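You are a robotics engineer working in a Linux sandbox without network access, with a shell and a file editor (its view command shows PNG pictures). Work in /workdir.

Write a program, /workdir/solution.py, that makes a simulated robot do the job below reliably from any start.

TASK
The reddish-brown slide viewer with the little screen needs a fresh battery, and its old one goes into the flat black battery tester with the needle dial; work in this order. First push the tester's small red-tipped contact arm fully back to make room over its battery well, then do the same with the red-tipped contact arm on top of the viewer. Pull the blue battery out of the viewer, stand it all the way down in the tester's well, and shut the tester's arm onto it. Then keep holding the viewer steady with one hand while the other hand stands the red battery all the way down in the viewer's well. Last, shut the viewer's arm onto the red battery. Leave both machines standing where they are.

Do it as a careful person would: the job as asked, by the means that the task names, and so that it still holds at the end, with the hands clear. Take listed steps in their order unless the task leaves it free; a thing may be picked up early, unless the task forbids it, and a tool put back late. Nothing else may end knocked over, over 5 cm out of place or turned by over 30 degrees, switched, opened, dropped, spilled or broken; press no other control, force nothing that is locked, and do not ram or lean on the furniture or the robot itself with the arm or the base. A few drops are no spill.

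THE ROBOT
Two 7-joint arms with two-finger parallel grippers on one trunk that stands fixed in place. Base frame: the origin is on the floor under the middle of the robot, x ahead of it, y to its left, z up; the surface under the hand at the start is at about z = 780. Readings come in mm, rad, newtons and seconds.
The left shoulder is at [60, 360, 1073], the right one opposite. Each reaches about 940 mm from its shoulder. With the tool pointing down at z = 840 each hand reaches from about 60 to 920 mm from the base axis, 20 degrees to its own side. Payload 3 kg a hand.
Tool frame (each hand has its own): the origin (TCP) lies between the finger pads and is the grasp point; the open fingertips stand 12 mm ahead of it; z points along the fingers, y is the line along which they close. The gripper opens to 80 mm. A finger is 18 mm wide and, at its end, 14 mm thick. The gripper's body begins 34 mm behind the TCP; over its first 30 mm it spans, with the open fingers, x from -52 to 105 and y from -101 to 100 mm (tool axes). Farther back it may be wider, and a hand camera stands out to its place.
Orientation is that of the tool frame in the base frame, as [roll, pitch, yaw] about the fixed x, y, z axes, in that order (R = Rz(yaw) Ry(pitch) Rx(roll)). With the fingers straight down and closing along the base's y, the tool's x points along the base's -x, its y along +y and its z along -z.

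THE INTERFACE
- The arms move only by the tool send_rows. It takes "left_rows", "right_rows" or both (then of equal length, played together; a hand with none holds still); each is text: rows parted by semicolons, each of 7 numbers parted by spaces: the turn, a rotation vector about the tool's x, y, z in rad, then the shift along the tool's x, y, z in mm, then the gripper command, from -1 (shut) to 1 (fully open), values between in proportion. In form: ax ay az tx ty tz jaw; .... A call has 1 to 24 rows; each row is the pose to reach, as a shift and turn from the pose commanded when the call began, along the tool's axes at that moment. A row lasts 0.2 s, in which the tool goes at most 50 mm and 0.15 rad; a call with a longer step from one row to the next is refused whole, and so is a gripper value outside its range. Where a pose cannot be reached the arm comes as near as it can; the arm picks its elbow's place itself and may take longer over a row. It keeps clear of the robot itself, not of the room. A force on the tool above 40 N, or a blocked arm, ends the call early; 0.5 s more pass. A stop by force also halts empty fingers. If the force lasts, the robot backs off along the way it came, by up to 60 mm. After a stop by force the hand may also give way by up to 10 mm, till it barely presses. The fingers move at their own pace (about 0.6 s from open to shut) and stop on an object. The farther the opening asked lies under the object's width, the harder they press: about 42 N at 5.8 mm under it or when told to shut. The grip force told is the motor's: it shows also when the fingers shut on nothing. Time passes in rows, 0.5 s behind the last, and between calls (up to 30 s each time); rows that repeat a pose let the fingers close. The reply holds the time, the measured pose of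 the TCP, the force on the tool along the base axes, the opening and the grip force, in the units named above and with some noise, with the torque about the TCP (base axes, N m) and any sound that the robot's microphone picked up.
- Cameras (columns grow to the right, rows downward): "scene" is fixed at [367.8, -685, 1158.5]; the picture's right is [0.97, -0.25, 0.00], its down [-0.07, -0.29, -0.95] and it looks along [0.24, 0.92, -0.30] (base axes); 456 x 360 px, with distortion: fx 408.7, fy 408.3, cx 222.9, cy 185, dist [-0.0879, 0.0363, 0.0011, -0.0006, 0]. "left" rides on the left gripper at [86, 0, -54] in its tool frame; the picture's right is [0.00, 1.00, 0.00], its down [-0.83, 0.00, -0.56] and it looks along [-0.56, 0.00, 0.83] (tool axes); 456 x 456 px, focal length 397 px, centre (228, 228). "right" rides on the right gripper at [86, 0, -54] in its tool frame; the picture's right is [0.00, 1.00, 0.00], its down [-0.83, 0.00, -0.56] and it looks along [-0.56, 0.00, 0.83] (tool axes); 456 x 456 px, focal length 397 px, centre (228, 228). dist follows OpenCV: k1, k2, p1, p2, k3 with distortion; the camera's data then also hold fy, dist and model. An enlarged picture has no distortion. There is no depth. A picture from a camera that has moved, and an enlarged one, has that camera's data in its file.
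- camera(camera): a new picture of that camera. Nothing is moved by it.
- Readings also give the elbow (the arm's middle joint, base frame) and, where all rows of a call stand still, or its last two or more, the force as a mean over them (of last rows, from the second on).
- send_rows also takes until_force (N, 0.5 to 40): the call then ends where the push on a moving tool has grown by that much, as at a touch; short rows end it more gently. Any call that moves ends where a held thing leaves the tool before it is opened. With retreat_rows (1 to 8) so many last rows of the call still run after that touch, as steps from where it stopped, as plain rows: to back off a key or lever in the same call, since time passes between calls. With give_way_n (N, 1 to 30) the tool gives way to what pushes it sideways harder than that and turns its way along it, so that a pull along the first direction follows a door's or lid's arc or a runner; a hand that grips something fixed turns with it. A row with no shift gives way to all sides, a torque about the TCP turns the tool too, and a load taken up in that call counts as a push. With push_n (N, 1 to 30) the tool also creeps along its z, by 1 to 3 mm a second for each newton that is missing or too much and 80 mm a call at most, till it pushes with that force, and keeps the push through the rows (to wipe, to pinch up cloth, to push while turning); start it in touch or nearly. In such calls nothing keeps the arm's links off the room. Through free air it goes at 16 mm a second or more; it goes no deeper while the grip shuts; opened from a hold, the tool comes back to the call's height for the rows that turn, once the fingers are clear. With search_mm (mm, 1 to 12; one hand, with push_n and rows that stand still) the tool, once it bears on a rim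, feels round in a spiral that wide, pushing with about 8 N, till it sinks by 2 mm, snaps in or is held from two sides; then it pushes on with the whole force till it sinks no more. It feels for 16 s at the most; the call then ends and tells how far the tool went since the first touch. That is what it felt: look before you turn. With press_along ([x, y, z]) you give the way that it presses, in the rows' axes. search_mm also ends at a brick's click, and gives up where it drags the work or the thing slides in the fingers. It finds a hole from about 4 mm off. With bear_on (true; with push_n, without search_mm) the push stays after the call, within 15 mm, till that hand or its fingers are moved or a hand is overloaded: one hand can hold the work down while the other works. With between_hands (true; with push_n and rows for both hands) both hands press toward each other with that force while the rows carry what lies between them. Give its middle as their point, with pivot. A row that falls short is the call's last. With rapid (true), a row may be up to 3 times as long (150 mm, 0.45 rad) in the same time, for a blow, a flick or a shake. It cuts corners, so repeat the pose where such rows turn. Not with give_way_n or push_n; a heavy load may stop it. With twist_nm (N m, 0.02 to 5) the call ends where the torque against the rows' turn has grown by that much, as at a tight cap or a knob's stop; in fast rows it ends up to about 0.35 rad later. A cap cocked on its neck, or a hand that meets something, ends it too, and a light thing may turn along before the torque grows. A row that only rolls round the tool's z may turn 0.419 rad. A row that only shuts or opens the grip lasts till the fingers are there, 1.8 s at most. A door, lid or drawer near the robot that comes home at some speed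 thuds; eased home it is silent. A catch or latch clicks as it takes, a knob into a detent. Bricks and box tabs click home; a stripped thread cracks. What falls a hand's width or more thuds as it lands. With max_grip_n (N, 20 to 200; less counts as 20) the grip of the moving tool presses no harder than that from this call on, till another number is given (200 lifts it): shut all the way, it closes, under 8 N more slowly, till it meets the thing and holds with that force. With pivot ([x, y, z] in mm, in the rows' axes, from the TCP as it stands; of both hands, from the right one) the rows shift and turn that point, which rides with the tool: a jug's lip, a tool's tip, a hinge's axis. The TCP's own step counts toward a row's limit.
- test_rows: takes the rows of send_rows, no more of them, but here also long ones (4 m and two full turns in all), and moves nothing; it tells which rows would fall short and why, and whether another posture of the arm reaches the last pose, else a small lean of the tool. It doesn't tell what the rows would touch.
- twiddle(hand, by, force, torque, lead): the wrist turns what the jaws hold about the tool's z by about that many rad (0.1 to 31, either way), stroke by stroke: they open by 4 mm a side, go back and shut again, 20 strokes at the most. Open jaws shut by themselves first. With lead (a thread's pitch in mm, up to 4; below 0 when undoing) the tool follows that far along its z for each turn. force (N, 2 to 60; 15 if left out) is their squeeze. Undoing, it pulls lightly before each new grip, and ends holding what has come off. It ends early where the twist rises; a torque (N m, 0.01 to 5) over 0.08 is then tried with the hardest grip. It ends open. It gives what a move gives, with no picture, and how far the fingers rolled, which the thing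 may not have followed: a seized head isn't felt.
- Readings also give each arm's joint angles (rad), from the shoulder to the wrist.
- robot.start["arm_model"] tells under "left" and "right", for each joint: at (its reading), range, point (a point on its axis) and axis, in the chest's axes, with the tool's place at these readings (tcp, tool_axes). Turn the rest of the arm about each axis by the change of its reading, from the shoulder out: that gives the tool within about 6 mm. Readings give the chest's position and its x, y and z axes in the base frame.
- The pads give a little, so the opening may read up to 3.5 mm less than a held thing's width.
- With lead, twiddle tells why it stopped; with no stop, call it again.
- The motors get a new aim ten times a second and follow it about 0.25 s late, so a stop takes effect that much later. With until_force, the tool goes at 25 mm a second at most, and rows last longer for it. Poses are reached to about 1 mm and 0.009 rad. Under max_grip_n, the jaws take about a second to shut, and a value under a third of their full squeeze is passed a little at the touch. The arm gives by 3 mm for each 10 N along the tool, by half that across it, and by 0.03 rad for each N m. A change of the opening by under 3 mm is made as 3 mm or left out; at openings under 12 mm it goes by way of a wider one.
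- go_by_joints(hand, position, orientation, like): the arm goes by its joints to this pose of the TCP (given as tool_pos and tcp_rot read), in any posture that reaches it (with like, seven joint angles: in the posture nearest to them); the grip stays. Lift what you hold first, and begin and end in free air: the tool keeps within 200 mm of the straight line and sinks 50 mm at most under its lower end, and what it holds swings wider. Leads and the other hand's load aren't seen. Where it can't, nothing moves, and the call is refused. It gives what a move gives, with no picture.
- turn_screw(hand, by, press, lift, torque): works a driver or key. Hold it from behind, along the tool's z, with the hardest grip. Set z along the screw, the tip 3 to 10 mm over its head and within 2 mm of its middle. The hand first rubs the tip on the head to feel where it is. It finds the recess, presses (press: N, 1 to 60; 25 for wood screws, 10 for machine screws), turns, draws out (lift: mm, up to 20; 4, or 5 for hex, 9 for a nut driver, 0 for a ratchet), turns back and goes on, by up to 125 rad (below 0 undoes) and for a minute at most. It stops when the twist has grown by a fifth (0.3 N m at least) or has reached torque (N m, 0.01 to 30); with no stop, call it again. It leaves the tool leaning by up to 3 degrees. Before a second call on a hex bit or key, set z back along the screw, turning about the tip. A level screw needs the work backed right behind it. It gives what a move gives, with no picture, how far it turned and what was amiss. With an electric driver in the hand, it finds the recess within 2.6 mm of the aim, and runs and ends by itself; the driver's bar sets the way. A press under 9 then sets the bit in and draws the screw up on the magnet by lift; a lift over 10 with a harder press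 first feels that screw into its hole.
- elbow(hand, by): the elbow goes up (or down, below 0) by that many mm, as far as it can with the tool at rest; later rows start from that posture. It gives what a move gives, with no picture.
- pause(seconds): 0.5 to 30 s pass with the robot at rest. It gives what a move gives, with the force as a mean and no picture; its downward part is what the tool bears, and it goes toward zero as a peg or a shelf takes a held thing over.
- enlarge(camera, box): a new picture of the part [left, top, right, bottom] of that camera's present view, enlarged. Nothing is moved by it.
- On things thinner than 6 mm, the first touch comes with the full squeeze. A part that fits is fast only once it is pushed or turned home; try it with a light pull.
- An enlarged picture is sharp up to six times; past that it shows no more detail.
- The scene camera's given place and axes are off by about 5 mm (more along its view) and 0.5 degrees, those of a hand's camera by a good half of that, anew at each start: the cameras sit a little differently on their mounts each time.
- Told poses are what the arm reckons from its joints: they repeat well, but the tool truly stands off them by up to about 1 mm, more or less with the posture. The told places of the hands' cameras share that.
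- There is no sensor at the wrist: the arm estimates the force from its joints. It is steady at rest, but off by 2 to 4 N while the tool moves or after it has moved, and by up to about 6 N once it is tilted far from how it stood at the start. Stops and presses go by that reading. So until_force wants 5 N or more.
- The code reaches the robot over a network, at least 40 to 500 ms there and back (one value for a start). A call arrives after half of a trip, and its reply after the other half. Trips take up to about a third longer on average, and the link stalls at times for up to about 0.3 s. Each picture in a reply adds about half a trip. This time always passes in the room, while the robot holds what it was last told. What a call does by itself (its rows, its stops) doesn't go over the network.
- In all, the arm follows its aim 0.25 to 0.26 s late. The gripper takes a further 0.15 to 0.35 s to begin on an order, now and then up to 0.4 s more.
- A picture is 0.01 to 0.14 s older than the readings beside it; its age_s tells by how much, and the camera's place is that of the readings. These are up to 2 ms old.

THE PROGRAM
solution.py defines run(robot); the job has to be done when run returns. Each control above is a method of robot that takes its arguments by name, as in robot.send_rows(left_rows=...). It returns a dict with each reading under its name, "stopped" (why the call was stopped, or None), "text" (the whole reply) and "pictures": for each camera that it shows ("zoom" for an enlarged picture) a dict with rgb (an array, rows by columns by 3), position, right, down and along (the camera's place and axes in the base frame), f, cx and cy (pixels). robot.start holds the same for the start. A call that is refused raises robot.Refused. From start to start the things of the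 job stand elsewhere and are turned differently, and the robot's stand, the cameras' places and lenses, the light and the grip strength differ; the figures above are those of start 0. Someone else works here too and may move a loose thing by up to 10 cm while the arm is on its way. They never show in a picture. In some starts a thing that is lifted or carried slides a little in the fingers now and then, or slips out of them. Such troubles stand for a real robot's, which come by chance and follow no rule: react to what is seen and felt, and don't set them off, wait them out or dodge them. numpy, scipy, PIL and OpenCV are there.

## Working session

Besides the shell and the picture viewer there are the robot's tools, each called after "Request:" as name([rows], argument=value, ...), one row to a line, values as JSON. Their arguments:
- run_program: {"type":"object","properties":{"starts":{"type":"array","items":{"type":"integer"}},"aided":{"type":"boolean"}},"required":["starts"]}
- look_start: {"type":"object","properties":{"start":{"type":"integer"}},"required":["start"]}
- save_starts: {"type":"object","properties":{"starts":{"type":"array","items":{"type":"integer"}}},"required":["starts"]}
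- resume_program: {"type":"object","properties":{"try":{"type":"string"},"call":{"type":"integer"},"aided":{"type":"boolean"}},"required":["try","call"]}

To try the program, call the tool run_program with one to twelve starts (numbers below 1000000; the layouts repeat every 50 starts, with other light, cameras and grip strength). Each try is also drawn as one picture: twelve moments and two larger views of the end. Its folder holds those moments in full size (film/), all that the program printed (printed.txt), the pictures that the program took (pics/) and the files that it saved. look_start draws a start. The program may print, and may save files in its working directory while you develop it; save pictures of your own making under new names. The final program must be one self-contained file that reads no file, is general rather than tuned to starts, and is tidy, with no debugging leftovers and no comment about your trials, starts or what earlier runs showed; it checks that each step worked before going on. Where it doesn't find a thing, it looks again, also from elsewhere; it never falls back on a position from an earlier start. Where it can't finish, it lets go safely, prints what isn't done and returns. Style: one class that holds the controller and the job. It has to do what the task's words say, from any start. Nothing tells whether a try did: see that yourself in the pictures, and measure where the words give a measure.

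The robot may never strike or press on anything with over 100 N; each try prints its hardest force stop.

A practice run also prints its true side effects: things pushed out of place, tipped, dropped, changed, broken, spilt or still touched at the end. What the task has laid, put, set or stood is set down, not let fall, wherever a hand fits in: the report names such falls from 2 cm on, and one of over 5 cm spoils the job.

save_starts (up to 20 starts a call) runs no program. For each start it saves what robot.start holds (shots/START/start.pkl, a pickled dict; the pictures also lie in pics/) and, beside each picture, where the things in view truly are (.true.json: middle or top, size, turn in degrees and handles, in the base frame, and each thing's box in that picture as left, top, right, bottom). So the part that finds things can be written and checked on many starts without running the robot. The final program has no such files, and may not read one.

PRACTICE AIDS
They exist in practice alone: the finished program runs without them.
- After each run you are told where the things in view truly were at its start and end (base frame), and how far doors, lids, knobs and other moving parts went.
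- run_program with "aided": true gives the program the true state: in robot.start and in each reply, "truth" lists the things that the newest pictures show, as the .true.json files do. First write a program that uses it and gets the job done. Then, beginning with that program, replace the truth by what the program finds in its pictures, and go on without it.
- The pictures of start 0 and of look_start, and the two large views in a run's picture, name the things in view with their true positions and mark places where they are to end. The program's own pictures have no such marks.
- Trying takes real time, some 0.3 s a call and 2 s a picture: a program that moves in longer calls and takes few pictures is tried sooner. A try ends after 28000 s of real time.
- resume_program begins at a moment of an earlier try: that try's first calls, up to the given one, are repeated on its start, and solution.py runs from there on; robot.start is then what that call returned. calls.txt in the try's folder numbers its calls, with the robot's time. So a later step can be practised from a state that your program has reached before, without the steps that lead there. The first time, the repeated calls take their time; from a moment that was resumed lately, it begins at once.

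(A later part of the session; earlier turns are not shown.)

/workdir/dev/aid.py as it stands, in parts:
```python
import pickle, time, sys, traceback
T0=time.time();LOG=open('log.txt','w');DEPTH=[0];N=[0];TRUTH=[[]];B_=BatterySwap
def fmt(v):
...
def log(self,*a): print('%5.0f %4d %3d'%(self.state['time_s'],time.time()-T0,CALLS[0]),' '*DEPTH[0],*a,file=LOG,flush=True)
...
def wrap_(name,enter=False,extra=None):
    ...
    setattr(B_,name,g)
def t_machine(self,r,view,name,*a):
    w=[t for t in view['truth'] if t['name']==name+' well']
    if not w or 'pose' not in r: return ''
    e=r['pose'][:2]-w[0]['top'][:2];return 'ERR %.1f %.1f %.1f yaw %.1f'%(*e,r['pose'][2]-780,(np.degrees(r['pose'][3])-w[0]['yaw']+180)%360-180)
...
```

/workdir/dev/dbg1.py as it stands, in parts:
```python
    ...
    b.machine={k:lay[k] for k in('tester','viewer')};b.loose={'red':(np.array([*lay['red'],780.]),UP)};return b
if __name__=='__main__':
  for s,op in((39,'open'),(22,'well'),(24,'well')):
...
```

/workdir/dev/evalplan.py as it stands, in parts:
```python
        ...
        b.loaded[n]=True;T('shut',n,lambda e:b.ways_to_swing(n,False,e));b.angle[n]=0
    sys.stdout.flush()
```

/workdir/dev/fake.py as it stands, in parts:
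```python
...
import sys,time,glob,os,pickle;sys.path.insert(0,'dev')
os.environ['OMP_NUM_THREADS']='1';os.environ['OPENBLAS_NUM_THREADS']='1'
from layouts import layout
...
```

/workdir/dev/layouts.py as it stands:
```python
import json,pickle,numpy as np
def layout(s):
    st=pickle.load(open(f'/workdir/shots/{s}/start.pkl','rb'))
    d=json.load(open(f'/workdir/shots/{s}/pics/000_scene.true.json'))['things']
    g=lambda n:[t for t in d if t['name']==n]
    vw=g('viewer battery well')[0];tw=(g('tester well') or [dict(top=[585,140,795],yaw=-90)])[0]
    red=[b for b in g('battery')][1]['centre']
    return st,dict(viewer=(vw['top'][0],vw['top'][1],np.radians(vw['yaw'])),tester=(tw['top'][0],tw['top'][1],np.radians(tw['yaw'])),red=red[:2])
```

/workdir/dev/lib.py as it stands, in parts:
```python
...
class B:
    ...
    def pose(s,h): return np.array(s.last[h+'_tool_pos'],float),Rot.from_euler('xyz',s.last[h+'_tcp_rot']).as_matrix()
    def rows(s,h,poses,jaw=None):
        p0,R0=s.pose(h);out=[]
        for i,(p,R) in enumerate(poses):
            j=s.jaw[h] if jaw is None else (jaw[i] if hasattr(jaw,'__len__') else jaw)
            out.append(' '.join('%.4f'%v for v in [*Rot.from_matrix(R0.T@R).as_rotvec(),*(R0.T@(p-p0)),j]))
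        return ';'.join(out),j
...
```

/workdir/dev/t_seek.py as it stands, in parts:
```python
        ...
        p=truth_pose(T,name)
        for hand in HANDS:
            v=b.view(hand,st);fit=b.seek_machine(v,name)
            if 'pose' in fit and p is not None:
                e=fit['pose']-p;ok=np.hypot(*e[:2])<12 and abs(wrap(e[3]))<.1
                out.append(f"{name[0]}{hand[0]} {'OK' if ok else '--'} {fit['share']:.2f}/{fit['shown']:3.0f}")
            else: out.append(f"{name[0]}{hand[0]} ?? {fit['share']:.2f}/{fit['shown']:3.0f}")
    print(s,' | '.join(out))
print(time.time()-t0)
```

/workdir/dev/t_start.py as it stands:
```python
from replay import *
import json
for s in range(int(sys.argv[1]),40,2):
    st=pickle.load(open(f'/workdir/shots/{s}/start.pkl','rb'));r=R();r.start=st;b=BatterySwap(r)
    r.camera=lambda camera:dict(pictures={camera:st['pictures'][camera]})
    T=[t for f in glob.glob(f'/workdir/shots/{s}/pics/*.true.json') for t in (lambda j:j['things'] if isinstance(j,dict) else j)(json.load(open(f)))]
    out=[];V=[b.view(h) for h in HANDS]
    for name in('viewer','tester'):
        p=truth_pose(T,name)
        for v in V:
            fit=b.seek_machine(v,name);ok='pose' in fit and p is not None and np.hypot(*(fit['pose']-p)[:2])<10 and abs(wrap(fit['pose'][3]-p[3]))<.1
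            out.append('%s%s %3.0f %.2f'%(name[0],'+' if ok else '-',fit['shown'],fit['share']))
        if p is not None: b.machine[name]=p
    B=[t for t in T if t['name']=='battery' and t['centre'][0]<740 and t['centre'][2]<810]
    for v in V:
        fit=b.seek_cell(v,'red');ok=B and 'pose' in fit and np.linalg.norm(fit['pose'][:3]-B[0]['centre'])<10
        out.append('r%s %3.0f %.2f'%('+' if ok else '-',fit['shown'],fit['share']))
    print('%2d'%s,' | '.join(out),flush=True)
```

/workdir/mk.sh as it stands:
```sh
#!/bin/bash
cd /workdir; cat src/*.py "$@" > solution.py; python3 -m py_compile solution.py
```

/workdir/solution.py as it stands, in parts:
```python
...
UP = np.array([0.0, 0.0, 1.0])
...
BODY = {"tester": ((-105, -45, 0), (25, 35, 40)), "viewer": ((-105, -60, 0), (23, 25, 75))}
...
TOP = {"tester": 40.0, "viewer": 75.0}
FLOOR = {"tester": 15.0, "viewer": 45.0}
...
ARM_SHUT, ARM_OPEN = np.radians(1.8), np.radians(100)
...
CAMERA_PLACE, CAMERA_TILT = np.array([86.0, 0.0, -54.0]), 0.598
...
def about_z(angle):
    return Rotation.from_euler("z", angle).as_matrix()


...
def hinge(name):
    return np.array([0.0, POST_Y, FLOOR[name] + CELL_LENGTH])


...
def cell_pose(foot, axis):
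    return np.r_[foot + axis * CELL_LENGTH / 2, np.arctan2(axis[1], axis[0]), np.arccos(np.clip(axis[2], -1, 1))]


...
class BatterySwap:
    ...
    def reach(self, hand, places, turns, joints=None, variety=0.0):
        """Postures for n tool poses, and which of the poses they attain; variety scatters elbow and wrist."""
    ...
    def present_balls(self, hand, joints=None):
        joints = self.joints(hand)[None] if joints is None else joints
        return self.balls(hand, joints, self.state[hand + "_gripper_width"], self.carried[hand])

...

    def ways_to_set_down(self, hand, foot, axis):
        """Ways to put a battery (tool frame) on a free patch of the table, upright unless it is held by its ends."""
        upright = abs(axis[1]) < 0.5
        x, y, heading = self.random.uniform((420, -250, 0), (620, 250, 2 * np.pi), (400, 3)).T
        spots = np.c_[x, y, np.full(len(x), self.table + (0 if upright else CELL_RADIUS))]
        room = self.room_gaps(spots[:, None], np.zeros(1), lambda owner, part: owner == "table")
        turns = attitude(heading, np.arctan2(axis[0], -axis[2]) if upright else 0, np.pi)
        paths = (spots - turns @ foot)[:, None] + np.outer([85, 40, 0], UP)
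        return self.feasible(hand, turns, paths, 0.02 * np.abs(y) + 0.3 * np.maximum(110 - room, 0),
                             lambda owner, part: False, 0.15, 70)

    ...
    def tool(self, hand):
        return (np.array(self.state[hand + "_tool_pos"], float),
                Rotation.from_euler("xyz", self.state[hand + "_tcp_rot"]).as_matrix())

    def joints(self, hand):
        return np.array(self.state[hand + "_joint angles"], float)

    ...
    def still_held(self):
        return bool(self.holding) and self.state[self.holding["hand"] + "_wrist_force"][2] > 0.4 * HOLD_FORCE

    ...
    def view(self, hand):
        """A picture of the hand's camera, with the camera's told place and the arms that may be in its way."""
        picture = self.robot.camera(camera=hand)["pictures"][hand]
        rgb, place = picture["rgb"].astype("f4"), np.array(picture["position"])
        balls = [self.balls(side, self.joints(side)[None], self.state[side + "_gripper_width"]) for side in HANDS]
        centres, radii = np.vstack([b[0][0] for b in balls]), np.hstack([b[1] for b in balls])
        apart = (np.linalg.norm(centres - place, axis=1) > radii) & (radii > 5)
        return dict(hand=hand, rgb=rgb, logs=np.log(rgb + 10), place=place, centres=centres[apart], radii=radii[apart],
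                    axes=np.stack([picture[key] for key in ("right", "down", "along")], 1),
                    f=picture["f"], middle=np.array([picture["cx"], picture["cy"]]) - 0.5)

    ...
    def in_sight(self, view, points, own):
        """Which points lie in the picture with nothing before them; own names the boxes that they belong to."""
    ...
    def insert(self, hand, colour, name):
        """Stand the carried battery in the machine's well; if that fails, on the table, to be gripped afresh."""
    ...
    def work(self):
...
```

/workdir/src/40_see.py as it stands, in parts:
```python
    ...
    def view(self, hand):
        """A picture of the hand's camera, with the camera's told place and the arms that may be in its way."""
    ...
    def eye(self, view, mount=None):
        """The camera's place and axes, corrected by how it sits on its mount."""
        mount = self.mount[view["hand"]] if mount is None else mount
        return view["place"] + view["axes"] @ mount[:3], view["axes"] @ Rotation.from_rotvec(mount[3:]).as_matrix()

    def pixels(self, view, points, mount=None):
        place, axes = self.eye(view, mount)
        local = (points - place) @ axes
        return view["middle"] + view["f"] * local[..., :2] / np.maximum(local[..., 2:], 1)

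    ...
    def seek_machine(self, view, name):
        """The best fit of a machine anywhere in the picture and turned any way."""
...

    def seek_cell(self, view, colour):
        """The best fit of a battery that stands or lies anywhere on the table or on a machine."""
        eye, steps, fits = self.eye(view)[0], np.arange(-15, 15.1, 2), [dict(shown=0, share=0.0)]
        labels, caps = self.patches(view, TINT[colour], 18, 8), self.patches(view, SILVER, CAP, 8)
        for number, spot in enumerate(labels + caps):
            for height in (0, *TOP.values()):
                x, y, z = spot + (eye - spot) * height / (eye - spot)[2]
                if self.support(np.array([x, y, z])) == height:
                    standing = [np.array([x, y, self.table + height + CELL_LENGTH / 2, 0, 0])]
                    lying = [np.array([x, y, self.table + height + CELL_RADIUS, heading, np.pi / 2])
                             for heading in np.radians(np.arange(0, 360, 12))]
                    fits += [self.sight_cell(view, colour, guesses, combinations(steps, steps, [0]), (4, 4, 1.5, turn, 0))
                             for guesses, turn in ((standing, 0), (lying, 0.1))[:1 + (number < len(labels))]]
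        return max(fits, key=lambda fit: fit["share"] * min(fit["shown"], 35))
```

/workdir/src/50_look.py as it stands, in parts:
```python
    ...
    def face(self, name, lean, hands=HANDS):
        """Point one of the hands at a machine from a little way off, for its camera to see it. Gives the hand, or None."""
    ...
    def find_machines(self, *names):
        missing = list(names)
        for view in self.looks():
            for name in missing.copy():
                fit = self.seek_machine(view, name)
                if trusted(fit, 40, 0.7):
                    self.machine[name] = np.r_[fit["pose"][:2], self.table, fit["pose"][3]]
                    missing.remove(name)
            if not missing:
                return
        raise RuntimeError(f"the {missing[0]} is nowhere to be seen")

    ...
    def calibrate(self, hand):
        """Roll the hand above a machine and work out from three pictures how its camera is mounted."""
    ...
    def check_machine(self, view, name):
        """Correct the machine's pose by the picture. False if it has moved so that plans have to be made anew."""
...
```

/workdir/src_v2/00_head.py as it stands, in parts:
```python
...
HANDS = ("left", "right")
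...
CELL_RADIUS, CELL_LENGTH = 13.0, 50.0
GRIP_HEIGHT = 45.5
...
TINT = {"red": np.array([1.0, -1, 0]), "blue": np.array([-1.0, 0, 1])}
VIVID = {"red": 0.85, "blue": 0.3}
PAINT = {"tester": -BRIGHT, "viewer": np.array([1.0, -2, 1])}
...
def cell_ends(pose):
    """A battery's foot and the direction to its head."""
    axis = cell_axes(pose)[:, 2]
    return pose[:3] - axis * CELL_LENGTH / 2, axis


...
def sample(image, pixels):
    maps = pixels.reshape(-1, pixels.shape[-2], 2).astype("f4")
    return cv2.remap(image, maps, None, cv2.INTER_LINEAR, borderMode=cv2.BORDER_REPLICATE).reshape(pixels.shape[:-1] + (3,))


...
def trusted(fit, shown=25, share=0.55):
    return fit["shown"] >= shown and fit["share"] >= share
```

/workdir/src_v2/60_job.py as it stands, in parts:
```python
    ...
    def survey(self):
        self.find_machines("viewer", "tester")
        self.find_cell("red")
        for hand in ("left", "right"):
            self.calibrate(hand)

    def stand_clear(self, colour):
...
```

```bash
cd /workdir; python3 - <<'E'
p='src/40_see.py';s=open(p).read()
s=s.replace('''    def seek_cell(self, view, colour):''','''    def vividness(self, view, colour, pose):
        """By how much the near side of a battery's label outdoes its silver head in the colour's tint."""
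        foot, axis = cell_ends(pose)
        near = np.cross(axis, np.cross(self.eye(view)[0] - foot, axis))
        label = foot + CELL_RADIUS * near / np.linalg.norm(near) + np.outer(np.arange(8, 34, 2), axis)
        tints = sample(view["logs"], self.pixels(view, np.vstack([label, foot + GRIP_HEIGHT * axis]))) @ TINT[colour]
        return np.percentile(tints[:-1], 70) - tints[-1]

    def seek_cell(self, view, colour):''')
s=s.replace('''eye, steps, fits = self.eye(view)[0], np.arange(-15, 15.1, 2), [dict(shown=0, share=0.0)]
        labels''','''eye, steps, fits = self.eye(view)[0], np.arange(-15, 15.1, 2), []
        labels''')
s=s.replace('''        return max(fits, key=lambda fit: fit["share"] * min(fit["shown"], 35))''','''        fits = [fit for fit in fits if self.vividness(view, colour, fit["pose"]) > VIVID[colour]]
        return max(fits, key=lambda fit: fit["share"] * min(fit["shown"], 35), default=dict(shown=0, share=0.0))''')
open(p,'w').write(s)
p='src/00_head.py';s=open(p).read()
s=s.replace('VIVID = {"red": 0.85, "blue": 0.3}','VIVID = {"red": 0.45, "blue": 0.25}')
open(p,'w').write(s)
p='src/60_job.py';s=open(p).read()
s=s.replace('''        for hand in ("left", "right"):
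            self.calibrate(hand)
''','''        for hand in HANDS:
            self.calibrate(hand)
        for _ in range(3):
            hand = self.face("viewer", 0)
            if hand and self.check_machine(self.view(hand), "viewer"):
                break
''')
open(p,'w').write(s)
p='src/50_look.py';s=open(p).read()
s=s.replace("trusted(fit, 40, 0.7)","trusted(fit, 40, 0.75)")
open(p,'w').write(s)
E
./mk.sh; cd dev; python3 - <<'E'
s=open('t_start.py').read()
s=s.replace("fit=b.seek_machine(v,name);","continue;fit=0;")
s=s.replace("out.append('r%s %3.0f %.2f'%('+' if ok else '-',fit['shown'],fit['share']))","out.append('r%s %3.0f %.2f viv %.2f'%('+' if ok else '-',fit['shown'],fit['share'],b.vividness(v,'red',fit['pose']) if 'pose' in fit else 0)+(str(fit['pose'].round()) if not ok and fit['share']>.45 else ''))")
open('t_start2.py','w').write(s)
E
export OMP_NUM_THREADS=1; time (python3 t_start2.py 0 > /tmp/r0 & python3 t_start2.py 1 > /tmp/r1; wait); cat /tmp/r0 /tmp/r1 | sort -n | cut -c4- | tr '|' '\n' | sed 's/^ //' > /tmp/r2; grep -c 'r+' /tmp/r2; grep 'r+' /tmp/r2 | sort -k5 -n | head -4;  grep 'r-' /tmp/r2 | sort -k3 -n -r | head -8
```

```text
27
r+  52 0.82 viv 0.54 
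r+  37 0.80 viv 0.59 
r+  49 0.67 viv 0.60 
r+  25 0.80 viv 0.61 
r-   3 0.71 viv 0.73[ 777. -181.  793.    3.    2.]
r-   9 0.59 viv 0.62[876. -92. 805.   0.   0.]
r-  41 0.47 viv 0.54[ 551. -104.  868.    3.    2.]
r-  10 0.45 viv 0.81[590. 126. 833.  -0.   2.] 
r-  47 0.39 viv 0.56
r-  40 0.38 viv 0.64
r-  39 0.37 viv 0.53
r-  59 0.36 viv 0.79 
real	1m17.503s
user	2m28.500s
sys	0m0.312s
```

```bash
cd /workdir/dev; cat > mock.py <<'E'
"""Kinematic stand-in with true-state 'vision', to exercise the job logic offline."""
import sys,os,time,pickle,glob,json
os.environ['OMP_NUM_THREADS']='1';os.environ['OPENBLAS_NUM_THREADS']='1'
sys.path.insert(0,'/workdir/dev');os.chdir('/workdir')
from layouts import layout
src=''.join(open(f).read() for f in sorted(glob.glob('/workdir/src/*.py')));exec(compile(src,'/workdir/solution.py','exec'))
class Refused(Exception): pass
class Mock:
    Refused=Refused
    def __init__(s,n,trouble):
        s.start,lay=layout(n);s.st={k:v for k,v in s.start.items() if k!='pictures'};s.k=BatterySwap(s);s.rng=np.random.default_rng(n+1000);s.trouble=trouble
        s.M={k:np.array([*lay[k][:2],780,lay[k][2]]) for k in('tester','viewer')};s.A={'tester':0,'viewer':ARM_SHUT}
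        s.C={'red':cell_pose(np.array([*lay['red'],780.]),UP),'blue':cell_pose(s.M['viewer'][:3]+45*UP,UP)};s.held={};s.calls=0;s.notes=[]
    def tool(s,h): return np.array(s.st[h+'_tool_pos']),Rotation.from_euler('xyz',s.st[h+'_tcp_rot']).as_matrix()
    def put(s,h,q,p,T):
        s.st=dict(s.st,stopped=None);s.calls+=1;s.st['time_s']+=2
        s.st[h+'_joint angles']=list(q);s.st[h+'_tool_pos']=list(p);s.st[h+'_tcp_rot']=list(Rotation.from_matrix(T).as_euler('xyz'))
        if h in s.held:
            c,f,a=s.held[h]
            if s.rng.random()<s.trouble/2:
                R_=Rotation.from_rotvec([0,s.rng.choice([-.1,.1,.25]),0]);f,a=R_.apply(f)+s.rng.uniform(0,6)*(-T[2]),R_.apply(a);s.held[h]=c,f,a;s.notes.append('slide')
            s.C[c]=cell_pose(p+T@f,T@a)
    def drop(s,h):
        c,f,a=s.held.pop(h);P=s.C[c];foot,ax=cell_ends(P)
        for n,m in s.M.items():
            if np.hypot(*(foot-m[:3])[:2])<4: s.C[c]=cell_pose(m[:3]+FLOOR[n]*UP,UP);return
        if foot[2]<786 and ax[2]>.98: s.C[c]=cell_pose(np.r_[foot[:2],780],UP);return
        while True:
            xy=P[:2]+s.rng.normal(0,60 if P[2]>800 else 1,2)
            if 430<xy[0]<740 and all(np.linalg.norm((l:=(np.r_[xy,780]-m[:3])@about_z(m[3]))[:2]-np.clip(l[:2],BODY[n][0][:2],BODY[n][1][:2]))>28 for n,m in s.M.items()): break
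            if P[2]<=800: break
        s.C[c]=np.r_[xy,793,s.rng.uniform(-3,3) if P[2]>800 else P[3],np.pi/2];s.notes.append('lying')
    def go_by_joints(s,hand,position,orientation,like):
        s.put(hand,like,np.array(position),Rotation.from_euler('xyz',orientation).as_matrix())
        if hand in s.held and s.rng.random()<s.trouble: s.drop(hand);s.st[hand+'_gripper_width']=0
        return s.st
    def send_rows(s,until_force=None,push_n=None,**k):
        h='left' if 'left_rows' in k else 'right';rows=np.array([r.split() for r in k[h+'_rows'].split(';')],float);p0,T0=s.tool(h);q=np.array(s.st[h+'_joint angles'])[None]
        assert len(rows)<=24 and np.linalg.norm(np.diff(np.vstack([[0,0,0],rows[:,3:6]]),axis=0),axis=1).max()<=50 and np.abs(rows[:,6]).max()<=1
        caller=sys._getframe(2).f_code.co_name
        if until_force==7 and caller in('hold','lower','set_down'): rows=rows[:-2]
        for r in rows:
            p,T=p0+T0@r[3:6],T0@Rotation.from_rotvec(r[:3]).as_matrix();q,ok=s.k.reach(h,p[None],T[None],q)
            if not ok[0]: s.notes.append('unreached '+caller)
        s.put(h,q[0],p,T);w=(rows[-1,6]+1)*40;s.st[h+'_wrist_force']=[0,0,push_n or 0]
        if w<20 and h not in s.held and s.st[h+'_gripper_width']>30:
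            for c,P in s.C.items():
                if np.linalg.norm(P[:3]-p)<26: f,a=cell_ends(P);s.held[h]=c,(f-p)@T,a@T
        if h in s.held and w>30: s.drop(h)
        s.st[h+'_gripper_width']=(49 if abs(s.held[h][2][1])>.5 else 24.5) if h in s.held else w
        if caller=='swing' and until_force: L=sys._getframe(2).f_locals;s.A[L['name']]=ARM_OPEN if L['opening'] else ARM_SHUT
        return s.st
    def camera(s,camera):
        p,T=s.tool(camera);ax=T@np.array([[0,1,0],[-.827,0,-.563],[-.563,0,.827]]).T
        return dict(pictures={camera:dict(rgb=np.zeros((2,2,3)),position=p+T@CAMERA_PLACE,right=ax[:,0],down=ax[:,1],along=ax[:,2],f=397,cx=228,cy=228)})
class Seer(BatterySwap):
    def vis(s,v,p,own=lambda o,p:True): return bool(s.in_sight(v,p[None],own)[0])
    def ft(s,ok,pose): return dict(pose=pose.copy(),shown=60,share=.9 if ok else .1,telling=3)
    def seek_machine(s,v,n): return s.ft(s.vis(v,s.robot.M[n][:3]+TOP[n]*UP),s.robot.M[n])
    def sight_machine(s,v,n,*a): return s.ft(1,s.robot.M[n])
    def fit_mount(s,*a): pass
    def sight_arm(s,v,n): w=v['place']-s.machine[n][:3]-hinge(n)[2]*UP;return dict(s.ft(1,np.r_[0,0,0,s.robot.A[n]]),telling=4 if s.robot.A[n]>1 else 4*np.hypot(*w[:2])/np.linalg.norm(w))
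    def seek_cell(s,v,c): return s.ft(s.vis(v,s.robot.C[c][:3],lambda o,p:o==c) and s.robot.C[c][2]<810,s.robot.C[c])
    def sight_loose(s,v,c,near): return s.ft(np.linalg.norm(near[:3]-s.robot.C[c][:3])<14,s.robot.C[c])
    def sight_in_well(s,v,c,n): return s.ft(np.linalg.norm(s.machine[n][:2]-s.robot.C[c][:2])<3,s.robot.C[c])
    def sight_load(s,v,c): return s.ft(1,s.robot.C[c])
if __name__=='__main__':
  for n in map(int,sys.argv[2:]):
    r=Mock(n,float(sys.argv[1]));t=time.time();b=Seer(r);b.work()
    ok=all(np.linalg.norm(r.C[c][:2]-r.M[m][:2])<2 and r.A[m]<.1 for c,m in(('blue','tester'),('red','viewer')))
    print(n,'OK' if ok else 'FAIL',r.calls,'%.0fs'%(time.time()-t),r.notes,flush=True)
E
cd /workdir; (python3 dev/mock.py 0 0 2 4 6 8 > /tmp/r0 2>&1 & python3 dev/mock.py 0.15 1 3 5 7 9 > /tmp/r1 2>&1; wait); cat /tmp/r0 /tmp/r1
```

```text
0 OK 89 6s []
2 OK 92 4s []
4 OK 91 5s []
6 OK 98 6s []
8 OK 96 6s []
Traceback (most recent call last):
  File "/workdir/dev/mock.py", line 69, in <module>
    r=Mock(n,float(sys.argv[1]));t=time.time();b=Seer(r);b.work()
                                                         ~~~~~~^^
  File "/workdir/solution.py", line 1207, in work
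    steps[0][1]()
    ~~~~~~~~~~~^^
  File "/workdir/solution.py", line 1201, in <lambda>
    ("move the blue battery into the tester", lambda: self.bring("blue", "tester")),
                                                      ~~~~~~~~~~^^^^^^^^^^^^^^^^^^
  File "/workdir/solution.py", line 1174, in bring
    self.pick(colour, name)
    ~~~~~~~~~^^^^^^^^^^^^^^
  File "/workdir/solution.py", line 1072, in pick
    pose, ways = self.loose[colour], self.ways_to_pick(colour)
                                     ~~~~~~~~~~~~~~~~~^^^^^^^^
  File "/workdir/solution.py", line 438, in ways_to_pick
    (attitude(pose[3] + np.pi / 2, [0, 0], [0, np.pi]), pose[:3] + np.outer([4, 4], UP), grips, 30, 70)]
     ~~~~~~~~^^^^^^^^^^^^^^^^^^^^^^^^^^^^^^^^^^^^^^^^^
  File "/workdir/solution.py", line 57, in attitude
    angles = np.stack(np.broadcast_arrays(heading, np.pi + lean, np.pi + spin), -1)
                                                   ~~~~~~^~~~~~
TypeError: unsupported operand type(s) for +: 'float' and 'list'
```

```bash
cd /workdir; sed -i 's/VIVID = {"red": 0.45/VIVID = {"red": 0.4/' src/00_head.py; sed -i 's/attitude(pose\[3\] + np.pi \/ 2, \[0, 0\], \[0, np.pi\])/attitude(pose[3] + np.pi \/ 2, 0, np.array([0, np.pi]))/' src/20_plan.py; ./mk.sh; time (python3 dev/mock.py 0.15 0 2 4 6 8 10 12 14 16 18 20 22 > /tmp/r0 2>&1 & python3 dev/mock.py 0.15 1 3 5 7 9 11 13 15 17 19 21 23 > /tmp/r1 2>&1; wait); cat /tmp/r0 /tmp/r1 | cut -c1-220
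```

```text
0 OK 89 7s []
2 OK 92 5s []
Stopped: the blue battery would not go into the tester. Not done: move the blue battery into the tester; shut the tester's contact arm; stand the red battery in the viewer; shut the viewer's contact arm.
4 FAIL 94 7s ['slide', 'lying', 'lying', 'lying']
Stopped: the red battery would not go into the viewer. Not done: stand the red battery in the viewer; shut the viewer's contact arm.
6 FAIL 91 6s ['lying']
Stopped: the red battery would not go into the viewer. Not done: stand the red battery in the viewer; shut the viewer's contact arm.
8 FAIL 120 8s ['slide', 'lying', 'lying', 'slide', 'slide', 'lying']
Stopped: the red battery would not go into the viewer. Not done: stand the red battery in the viewer; shut the viewer's contact arm.
10 FAIL 83 6s ['slide', 'lying']
12 OK 101 5s []
14 OK 90 6s []
16 OK 90 6s ['slide']
Stopped: the red battery would not go into the viewer. Not done: stand the red battery in the viewer; shut the viewer's contact arm.
18 FAIL 84 7s ['lying']
20 OK 115 17s ['lying', 'lying']
Stopped: the red battery would not go into the viewer. Not done: stand the red battery in the viewer; shut the viewer's contact arm.
22 FAIL 183 26s ['slide', 'slide', 'lying', 'lying', 'slide', 'lying', 'slide', 'lying', 'lying', 'lying']
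Stopped: the blue battery would not go into the tester. Not done: move the blue battery into the tester; shut the tester's contact arm; stand the red battery in the viewer; shut the viewer's contact arm.
1 FAIL 53 4s ['slide', 'lying']
3 OK 94 6s []
5 OK 93 6s []
7 OK 160 13s ['slide', 'slide', 'lying', 'lying']
Stopped: the blue battery would not go into the tester. Not done: move the blue battery into the tester; shut the tester's contact arm; stand the red battery in the viewer; shut the viewer's contact arm.
9 FAIL 66 24s ['slide', 'lying']
Stopped: the red battery would not go into the viewer. Not done: stand the red battery in the viewer; shut the viewer's contact arm.
11 FAIL 90 6s ['lying']
13 OK 99 5s []
Stopped: the blue battery would not go into the tester. Not done: move the blue battery into the tester; shut the tester's contact arm; stand the red battery in the viewer; shut the viewer's contact arm.
15 FAIL 86 7s ['lying', 'lying', 'slide', 'lying']
Stopped: the blue battery would not go into the tester. Not done: move the blue battery into the tester; shut the tester's contact arm; stand the red battery in the viewer; shut the viewer's contact arm.
17 FAIL 53 3s ['lying']
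19 OK 91 5s []
21 OK 95 7s ['slide']
23 OK 91 6s []
real	1m45.992s
user	3m16.631s
sys	0m0.652s
```

```bash
cd /workdir; cat > dev/mock_dbg.py <<'E'
import sys;sys.path.insert(0,'/workdir/dev')
from mock import *
import mock
s=open('/workdir/dev/aid.py').read();s=s[:s.index('def t_machine')].replace("open('log.txt','w')","sys.stdout");exec(s)
for n in 'pull pick set_down lower insert find_cell'.split(): wrap_(n,True)
for n in 'take_up face overlook'.split(): wrap_(n)
for n in 'ways_to_pick ways_at_well'.split():
    def mk(f,n):
        def g(self,*a):
            r=f(self,*a);log(self,n,len(r),fmt(self.loose),fmt(self.carried));return r
        return g
    setattr(B_,n,mk(getattr(B_,n),n))
r=Mock(int(sys.argv[2]),float(sys.argv[1]));b=Seer(r);b.work();print(r.notes)
E
python3 dev/mock_dbg.py .15 17 | tail -22 | cut -c1-220;  python3 dev/mock_dbg.py .15 18 | tail -12 | cut -c1-220
```

```text
  104    2   0  > pick blue tester
  104    2   0   ways_to_pick 0 {red:[546.0 -32.0 805.0 0.000 0.000], blue:[722.8 35.1 793.0 -0.846 1.571]} {left:None, right:None}
  104    2   0  > find_cell blue
  104    2   0  > pick blue tester
  104    3   0   ways_to_pick 0 {red:[546.0 -32.0 805.0 0.000 0.000], blue:[722.8 35.1 793.0 -0.846 1.571]} {left:None, right:None}
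  104    3   0  > find_cell blue
  104    3   0  > pick blue tester
  104    3   0   ways_to_pick 0 {red:[546.0 -32.0 805.0 0.000 0.000], blue:[722.8 35.1 793.0 -0.846 1.571]} {left:None, right:None}
  104    3   0  > find_cell blue
  104    3   0  > pick blue tester
  104    3   0   ways_to_pick 0 {red:[546.0 -32.0 805.0 0.000 0.000], blue:[722.8 35.1 793.0 -0.846 1.571]} {left:None, right:None}
  104    3   0  > find_cell blue
  104    3   0  > pick blue tester
  104    3   0   ways_to_pick 0 {red:[546.0 -32.0 805.0 0.000 0.000], blue:[722.8 35.1 793.0 -0.846 1.571]} {left:None, right:None}
  104    3   0  > find_cell blue
  104    3   0  > pick blue tester
  104    3   0   ways_to_pick 0 {red:[546.0 -32.0 805.0 0.000 0.000], blue:[722.8 35.1 793.0 -0.846 1.571]} {left:None, right:None}
  104    3   0  > find_cell blue
  104    3   0  > pick blue tester
  104    3   0   ways_to_pick 0 {red:[546.0 -32.0 805.0 0.000 0.000], blue:[722.8 35.1 793.0 -0.846 1.571]} {left:None, right:None}
Stopped: the blue battery would not go into the tester. Not done: move the blue battery into the tester; shut the tester's contact arm; stand the red battery in the viewer; shut the viewer's contact arm.
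['lying']
  162    5   0   ways_to_pick 0 {red:[453.6 -508.9 793.0 -1.582 1.571]} {left:None, right:None}
  162    5   0  > find_cell red
  162    5   0  > pick red viewer
  162    6   0   ways_to_pick 0 {red:[453.6 -508.9 793.0 -1.582 1.571]} {left:None, right:None}
  162    6   0  > find_cell red
  162    6   0  > pick red viewer
  162    6   0   ways_to_pick 0 {red:[453.6 -508.9 793.0 -1.582 1.571]} {left:None, right:None}
  162    6   0  > find_cell red
  162    6   0  > pick red viewer
  162    6   0   ways_to_pick 0 {red:[453.6 -508.9 793.0 -1.582 1.571]} {left:None, right:None}
Stopped: the red battery would not go into the viewer. Not done: stand the red battery in the viewer; shut the viewer's contact arm.
['lying']
```

```bash
cd /workdir; ./mk.sh dev/aid.py
```

```text
(no output)
```

Request:
run_program(starts=[0,1,2,10], aided=true)

```text
start 0: the program ran to its end; ended at 273 s after 128 calls; force stops 0; side effects: none; picture: runs/013_start0/film.png
truly, at the start (base frame, mm): tester contact arm middle [627.0, 90.0, 846.0], turned to -0.0 degrees (shut 0.0, open 100.0); viewer contact arm middle [630.0, -75.0, 877.0], turned to 1.8 degrees (shut 0.0, open 100.0); battery middle [637.0, -78.0, 850.0], turned 69.0 degrees; tester well top [635.0, 90.0, 795.0], turned -90.0 degrees; slide viewer middle [636.0, -33.0, 827.0], turned -111.0 degrees; battery middle [545.0, -213.0, 805.0], turned -114.0 degrees; viewer battery well top [637.0, -78.0, 825.0], turned -111.0 degrees; test key middle [610.0, 152.0, 824.0], slid to -0.0 (shut 0.0, open 4.0); battery tester middle [630.0, 130.0, 812.0], turned -90.0 degrees; viewer switch middle [574.0, -51.0, 816.0], turned to 0.0 degrees (shut 0.0, open 60.0); old statement middle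 [772.0, 110.0, 780.0], turned -92.0 degrees; book plate middle [772.0, 285.0, 780.0], turned -88.0 degrees; stamp pad middle [600.0, 500.0, 787.0], turned 90.0 degrees; tare key middle [752.0, 436.0, 805.0], slid to -0.0 (shut 0.0, open 4.0)
truly, at the end (base frame, mm): tester contact arm middle [630.0, 88.0, 847.0], turned to 1.7 degrees (shut 0.0, open 100.0); viewer contact arm middle [632.0, -75.0, 877.0], turned to 1.6 degrees (shut 0.0, open 100.0); battery middle [639.0, 88.0, 820.0], turned 64.0 degrees; slide viewer middle [637.0, -33.0, 827.0], turned -111.0 degrees; battery middle [638.0, -79.0, 850.0], turned 43.0 degrees; viewer battery well top [639.0, -78.0, 825.0], turned -111.0 degrees
truly, parts that move: tester contact arm turns from 0 (shut) to 100 (open) degrees: -0 at the start, -0 to 100 on the way, 1.7 at the end; viewer contact arm turns from 0 (shut) to 100 (open) degrees: 1.8 at the start, 1 to 100 on the way, 1.6 at the end; test key slides from 0 (shut) to 4 (open) mm: -0 at the start, -0 to -0 on the way, -0 at the end; viewer switch turns from 0 (shut) to 60 (open) degrees: 0 at the start, 0 to 0 on the way, 0 at the end; tare key slides from 0 (shut) to 4 (open) mm: -0 at the start, -0 to -0 on the way, -0 at the end; repeat switch slides from 0 (shut) to 30 (open) mm: 0 at the start, 0 to 0 on the way, 0 at the end

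start 1: the program ran to its end; ended at 220 s after 125 calls; force stops 0; side effects: none; picture: runs/013_start1/film.png
truly, at the start (base frame, mm): tester contact arm middle [577.0, 140.0, 846.0], turned to -0.0 degrees (shut 0.0, open 100.0); viewer contact arm middle [437.0, -305.0, 877.0], turned to 1.8 degrees (shut 0.0, open 100.0); battery middle [440.0, -312.0, 850.0], turned 25.0 degrees; tester well top [585.0, 140.0, 795.0], turned -90.0 degrees; slide viewer middle [470.0, -279.0, 827.0], turned -155.0 degrees; battery middle [530.0, -10.0, 805.0], turned 102.0 degrees; viewer battery well top [440.0, -312.0, 825.0], turned -155.0 degrees; test key middle [560.0, 202.0, 824.0], slid to -0.0 (shut 0.0, open 4.0); battery tester middle [580.0, 180.0, 812.0], turned -90.0 degrees; old statement middle [722.0, 160.0, 780.0], turned -92.0 degrees; viewer switch middle [412.0, -249.0, 816.0], turned to 0.0 degrees (shut 0.0, open 60.0); book plate middle [722.0, 335.0, 780.0], turned -88.0 degrees; seed envelope middle [850.0, 160.0, 780.0], turned -89.0 degrees; sorting table left drawer middle [611.0, 307.0, 683.0], slid to 0.0 (shut 0.0, open 288.0); record card middle [850.0, 335.0, 780.0], turned -90.0 degrees
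truly, at the end (base frame, mm): tester contact arm middle [579.0, 140.0, 847.0], turned to 1.3 degrees (shut 0.0, open 100.0); viewer contact arm middle [437.0, -306.0, 877.0], turned to 1.4 degrees (shut 0.0, open 100.0); battery middle [585.0, 141.0, 820.0], turned 91.0 degrees; tester well top [586.0, 140.0, 795.0], turned -90.0 degrees; slide viewer middle [469.0, -280.0, 827.0], turned -154.0 degrees; battery middle [439.0, -312.0, 850.0], turned -154.0 degrees; viewer battery well top [440.0, -313.0, 825.0], turned -154.0 degrees; viewer switch middle [412.0, -250.0, 816.0], turned to 0.0 degrees (shut 0.0, open 60.0); stamp pad middle [550.0, 550.0, 787.0], turned 90.0 degrees; test key middle [561.0, 202.0, 824.0], slid to -0.0 (shut 0.0, open 4.0)
truly, parts that move: tester contact arm turns from 0 (shut) to 100 (open) degrees: -0 at the start, -0 to 100 on the way, 1.3 at the end; viewer contact arm turns from 0 (shut) to 100 (open) degrees: 1.8 at the start, 1.2 to 100 on the way, 1.4 at the end; test key slides from 0 (shut) to 4 (open) mm: -0 at the start, -0 to -0 on the way, -0 at the end; viewer switch turns from 0 (shut) to 60 (open) degrees: 0 at the start, 0 to 0 on the way, 0 at the end; sorting table left drawer slides from 0 (shut) to 288 (open) mm: 0 at the start, 0 to 0 on the way, 0 at the end; tare key slides from 0 (shut) to 4 (open) mm: -0 at the start, -0 to -0 on the way, -0 at the end; sorting table middle drawer slides from 0 (shut) to 288 (open) mm: 0 at the start, 0 to 0 on the way, 0 at the end

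start 2: the program ran to its end; ended at 257 s after 125 calls; force stops 0; side effects: none; picture: runs/013_start2/film.png
truly, at the start (base frame, mm): tester contact arm middle [577.0, 90.0, 846.0], turned to -0.0 degrees (shut 0.0, open 100.0); viewer contact arm middle [647.0, -357.0, 877.0], turned to 1.8 degrees (shut 0.0, open 100.0); battery middle [654.0, -360.0, 850.0], turned 64.0 degrees; tester well top [585.0, 90.0, 795.0], turned -90.0 degrees; slide viewer middle [656.0, -316.0, 827.0], turned -116.0 degrees; battery middle [682.0, -108.0, 805.0], turned 170.0 degrees; viewer battery well top [654.0, -360.0, 825.0], turned -116.0 degrees; test key middle [560.0, 152.0, 824.0], slid to -0.0 (shut 0.0, open 4.0); viewer switch middle [592.0, -329.0, 816.0], turned to 0.0 degrees (shut 0.0, open 60.0); battery tester middle [580.0, 130.0, 812.0], turned -90.0 degrees; rechargeable battery middle [800.0, -435.0, 805.0], turned -180.0 degrees; battery middle [800.0, -480.0, 805.0], turned -157.0 degrees; rechargeable battery middle [800.0, -390.0, 805.0], turned -71.0 degrees; old statement middle [722.0, 110.0, 780.0], turned -92.0 degrees; coin saucer middle [770.0, -610.0, 789.0], turned 90.0 degrees
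truly, at the end (base frame, mm): tester contact arm middle [578.0, 90.0, 847.0], turned to 1.4 degrees (shut 0.0, open 100.0); viewer contact arm middle [648.0, -358.0, 877.0], turned to 1.4 degrees (shut 0.0, open 100.0); battery middle [586.0, 89.0, 820.0], turned 89.0 degrees; tester well top [585.0, 90.0, 795.0], turned -90.0 degrees; slide viewer middle [657.0, -316.0, 827.0], turned -116.0 degrees; battery middle [654.0, -361.0, 850.0], turned -69.0 degrees; viewer battery well top [655.0, -361.0, 825.0], turned -116.0 degrees; viewer switch middle [594.0, -329.0, 816.0], turned to 0.0 degrees (shut 0.0, open 60.0); test key middle [560.0, 152.0, 824.0], slid to -0.0 (shut 0.0, open 4.0)
truly, parts that move: tester contact arm turns from 0 (shut) to 100 (open) degrees: -0 at the start, -0 to 100 on the way, 1.4 at the end; viewer contact arm turns from 0 (shut) to 100 (open) degrees: 1.8 at the start, 1.2 to 100 on the way, 1.4 at the end; test key slides from 0 (shut) to 4 (open) mm: -0 at the start, -0 to -0 on the way, -0 at the end; viewer switch turns from 0 (shut) to 60 (open) degrees: 0 at the start, 0 to 0 on the way, 0 at the end; tare key slides from 0 (shut) to 4 (open) mm: -0 at the start, -0 to -0 on the way, -0 at the end; coin counter switch slides from 0 (shut) to 25 (open) mm: 0 at the start, 0 to 0 on the way, 0 at the end

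start 10: the program ran to its end; ended at 251 s after 123 calls; force stops 0; side effects: none; picture: runs/013_start10/film.png
truly, at the start (base frame, mm): tester contact arm middle [577.0, 140.0, 846.0], turned to -0.0 degrees (shut 0.0, open 100.0); viewer contact arm middle [424.0, -199.0, 877.0], turned to 1.8 degrees (shut 0.0, open 100.0); battery middle [417.0, -203.0, 850.0], turned -58.0 degrees; tester well top [585.0, 140.0, 795.0], turned -90.0 degrees; slide viewer middle [454.0, -229.0, 827.0], turned 122.0 degrees; battery middle [462.0, 255.0, 805.0], turned 9.0 degrees; viewer battery well top [417.0, -203.0, 825.0], turned 122.0 degrees; test key middle [560.0, 202.0, 824.0], slid to -0.0 (shut 0.0, open 4.0); viewer switch middle [477.0, -168.0, 816.0], turned to 0.0 degrees (shut 0.0, open 60.0); battery tester middle [580.0, 180.0, 812.0], turned -90.0 degrees; old statement middle [722.0, 160.0, 780.0], turned -92.0 degrees; book plate middle [722.0, 335.0, 780.0], turned -88.0 degrees; sorting table middle drawer middle [611.0, -200.0, 683.0], slid to 0.0 (shut 0.0, open 288.0); sorting table left drawer middle [611.0, 307.0, 683.0], slid to 0.0 (shut 0.0, open 288.0); rechargeable battery middle [800.0, -340.0, 805.0], turned -71.0 degrees; seed envelope middle [850.0, 160.0, 780.0], turned -89.0 degrees
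truly, at the end (base frame, mm): tester contact arm middle [578.0, 141.0, 847.0], turned to 1.3 degrees (shut 0.0, open 100.0); viewer contact arm middle [424.0, -198.0, 877.0], turned to 1.4 degrees (shut 0.0, open 100.0); battery middle [584.0, 141.0, 820.0], turned 75.0 degrees; tester well top [586.0, 141.0, 795.0], turned -91.0 degrees; slide viewer middle [455.0, -227.0, 827.0], turned 123.0 degrees; battery middle [419.0, -203.0, 850.0], turned 58.0 degrees; viewer battery well top [418.0, -202.0, 825.0], turned 123.0 degrees; stamp pad middle [550.0, 550.0, 787.0], turned 90.0 degrees; test key middle [561.0, 204.0, 824.0], slid to -0.0 (shut 0.0, open 4.0); viewer switch middle [477.0, -167.0, 816.0], turned to 0.0 degrees (shut 0.0, open 60.0); battery tester middle [581.0, 181.0, 812.0], turned -91.0 degrees
truly, parts that move: tester contact arm turns from 0 (shut) to 100 (open) degrees: -0 at the start, -0 to 100 on the way, 1.3 at the end; viewer contact arm turns from 0 (shut) to 100 (open) degrees: 1.8 at the start, 1.1 to 100 on the way, 1.4 at the end; test key slides from 0 (shut) to 4 (open) mm: -0 at the start, -0 to -0 on the way, -0 at the end; viewer switch turns from 0 (shut) to 60 (open) degrees: 0 at the start, 0 to 0 on the way, 0 at the end; sorting table middle drawer slides from 0 (shut) to 288 (open) mm: 0 at the start, 0 to 0 on the way, 0 at the end; sorting table left drawer slides from 0 (shut) to 288 (open) mm: 0 at the start, 0 to 0 on the way, 0 at the end; tare key slides from 0 (shut) to 4 (open) mm: -0 at the start, -0 to -0 on the way, -0 at the end
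```

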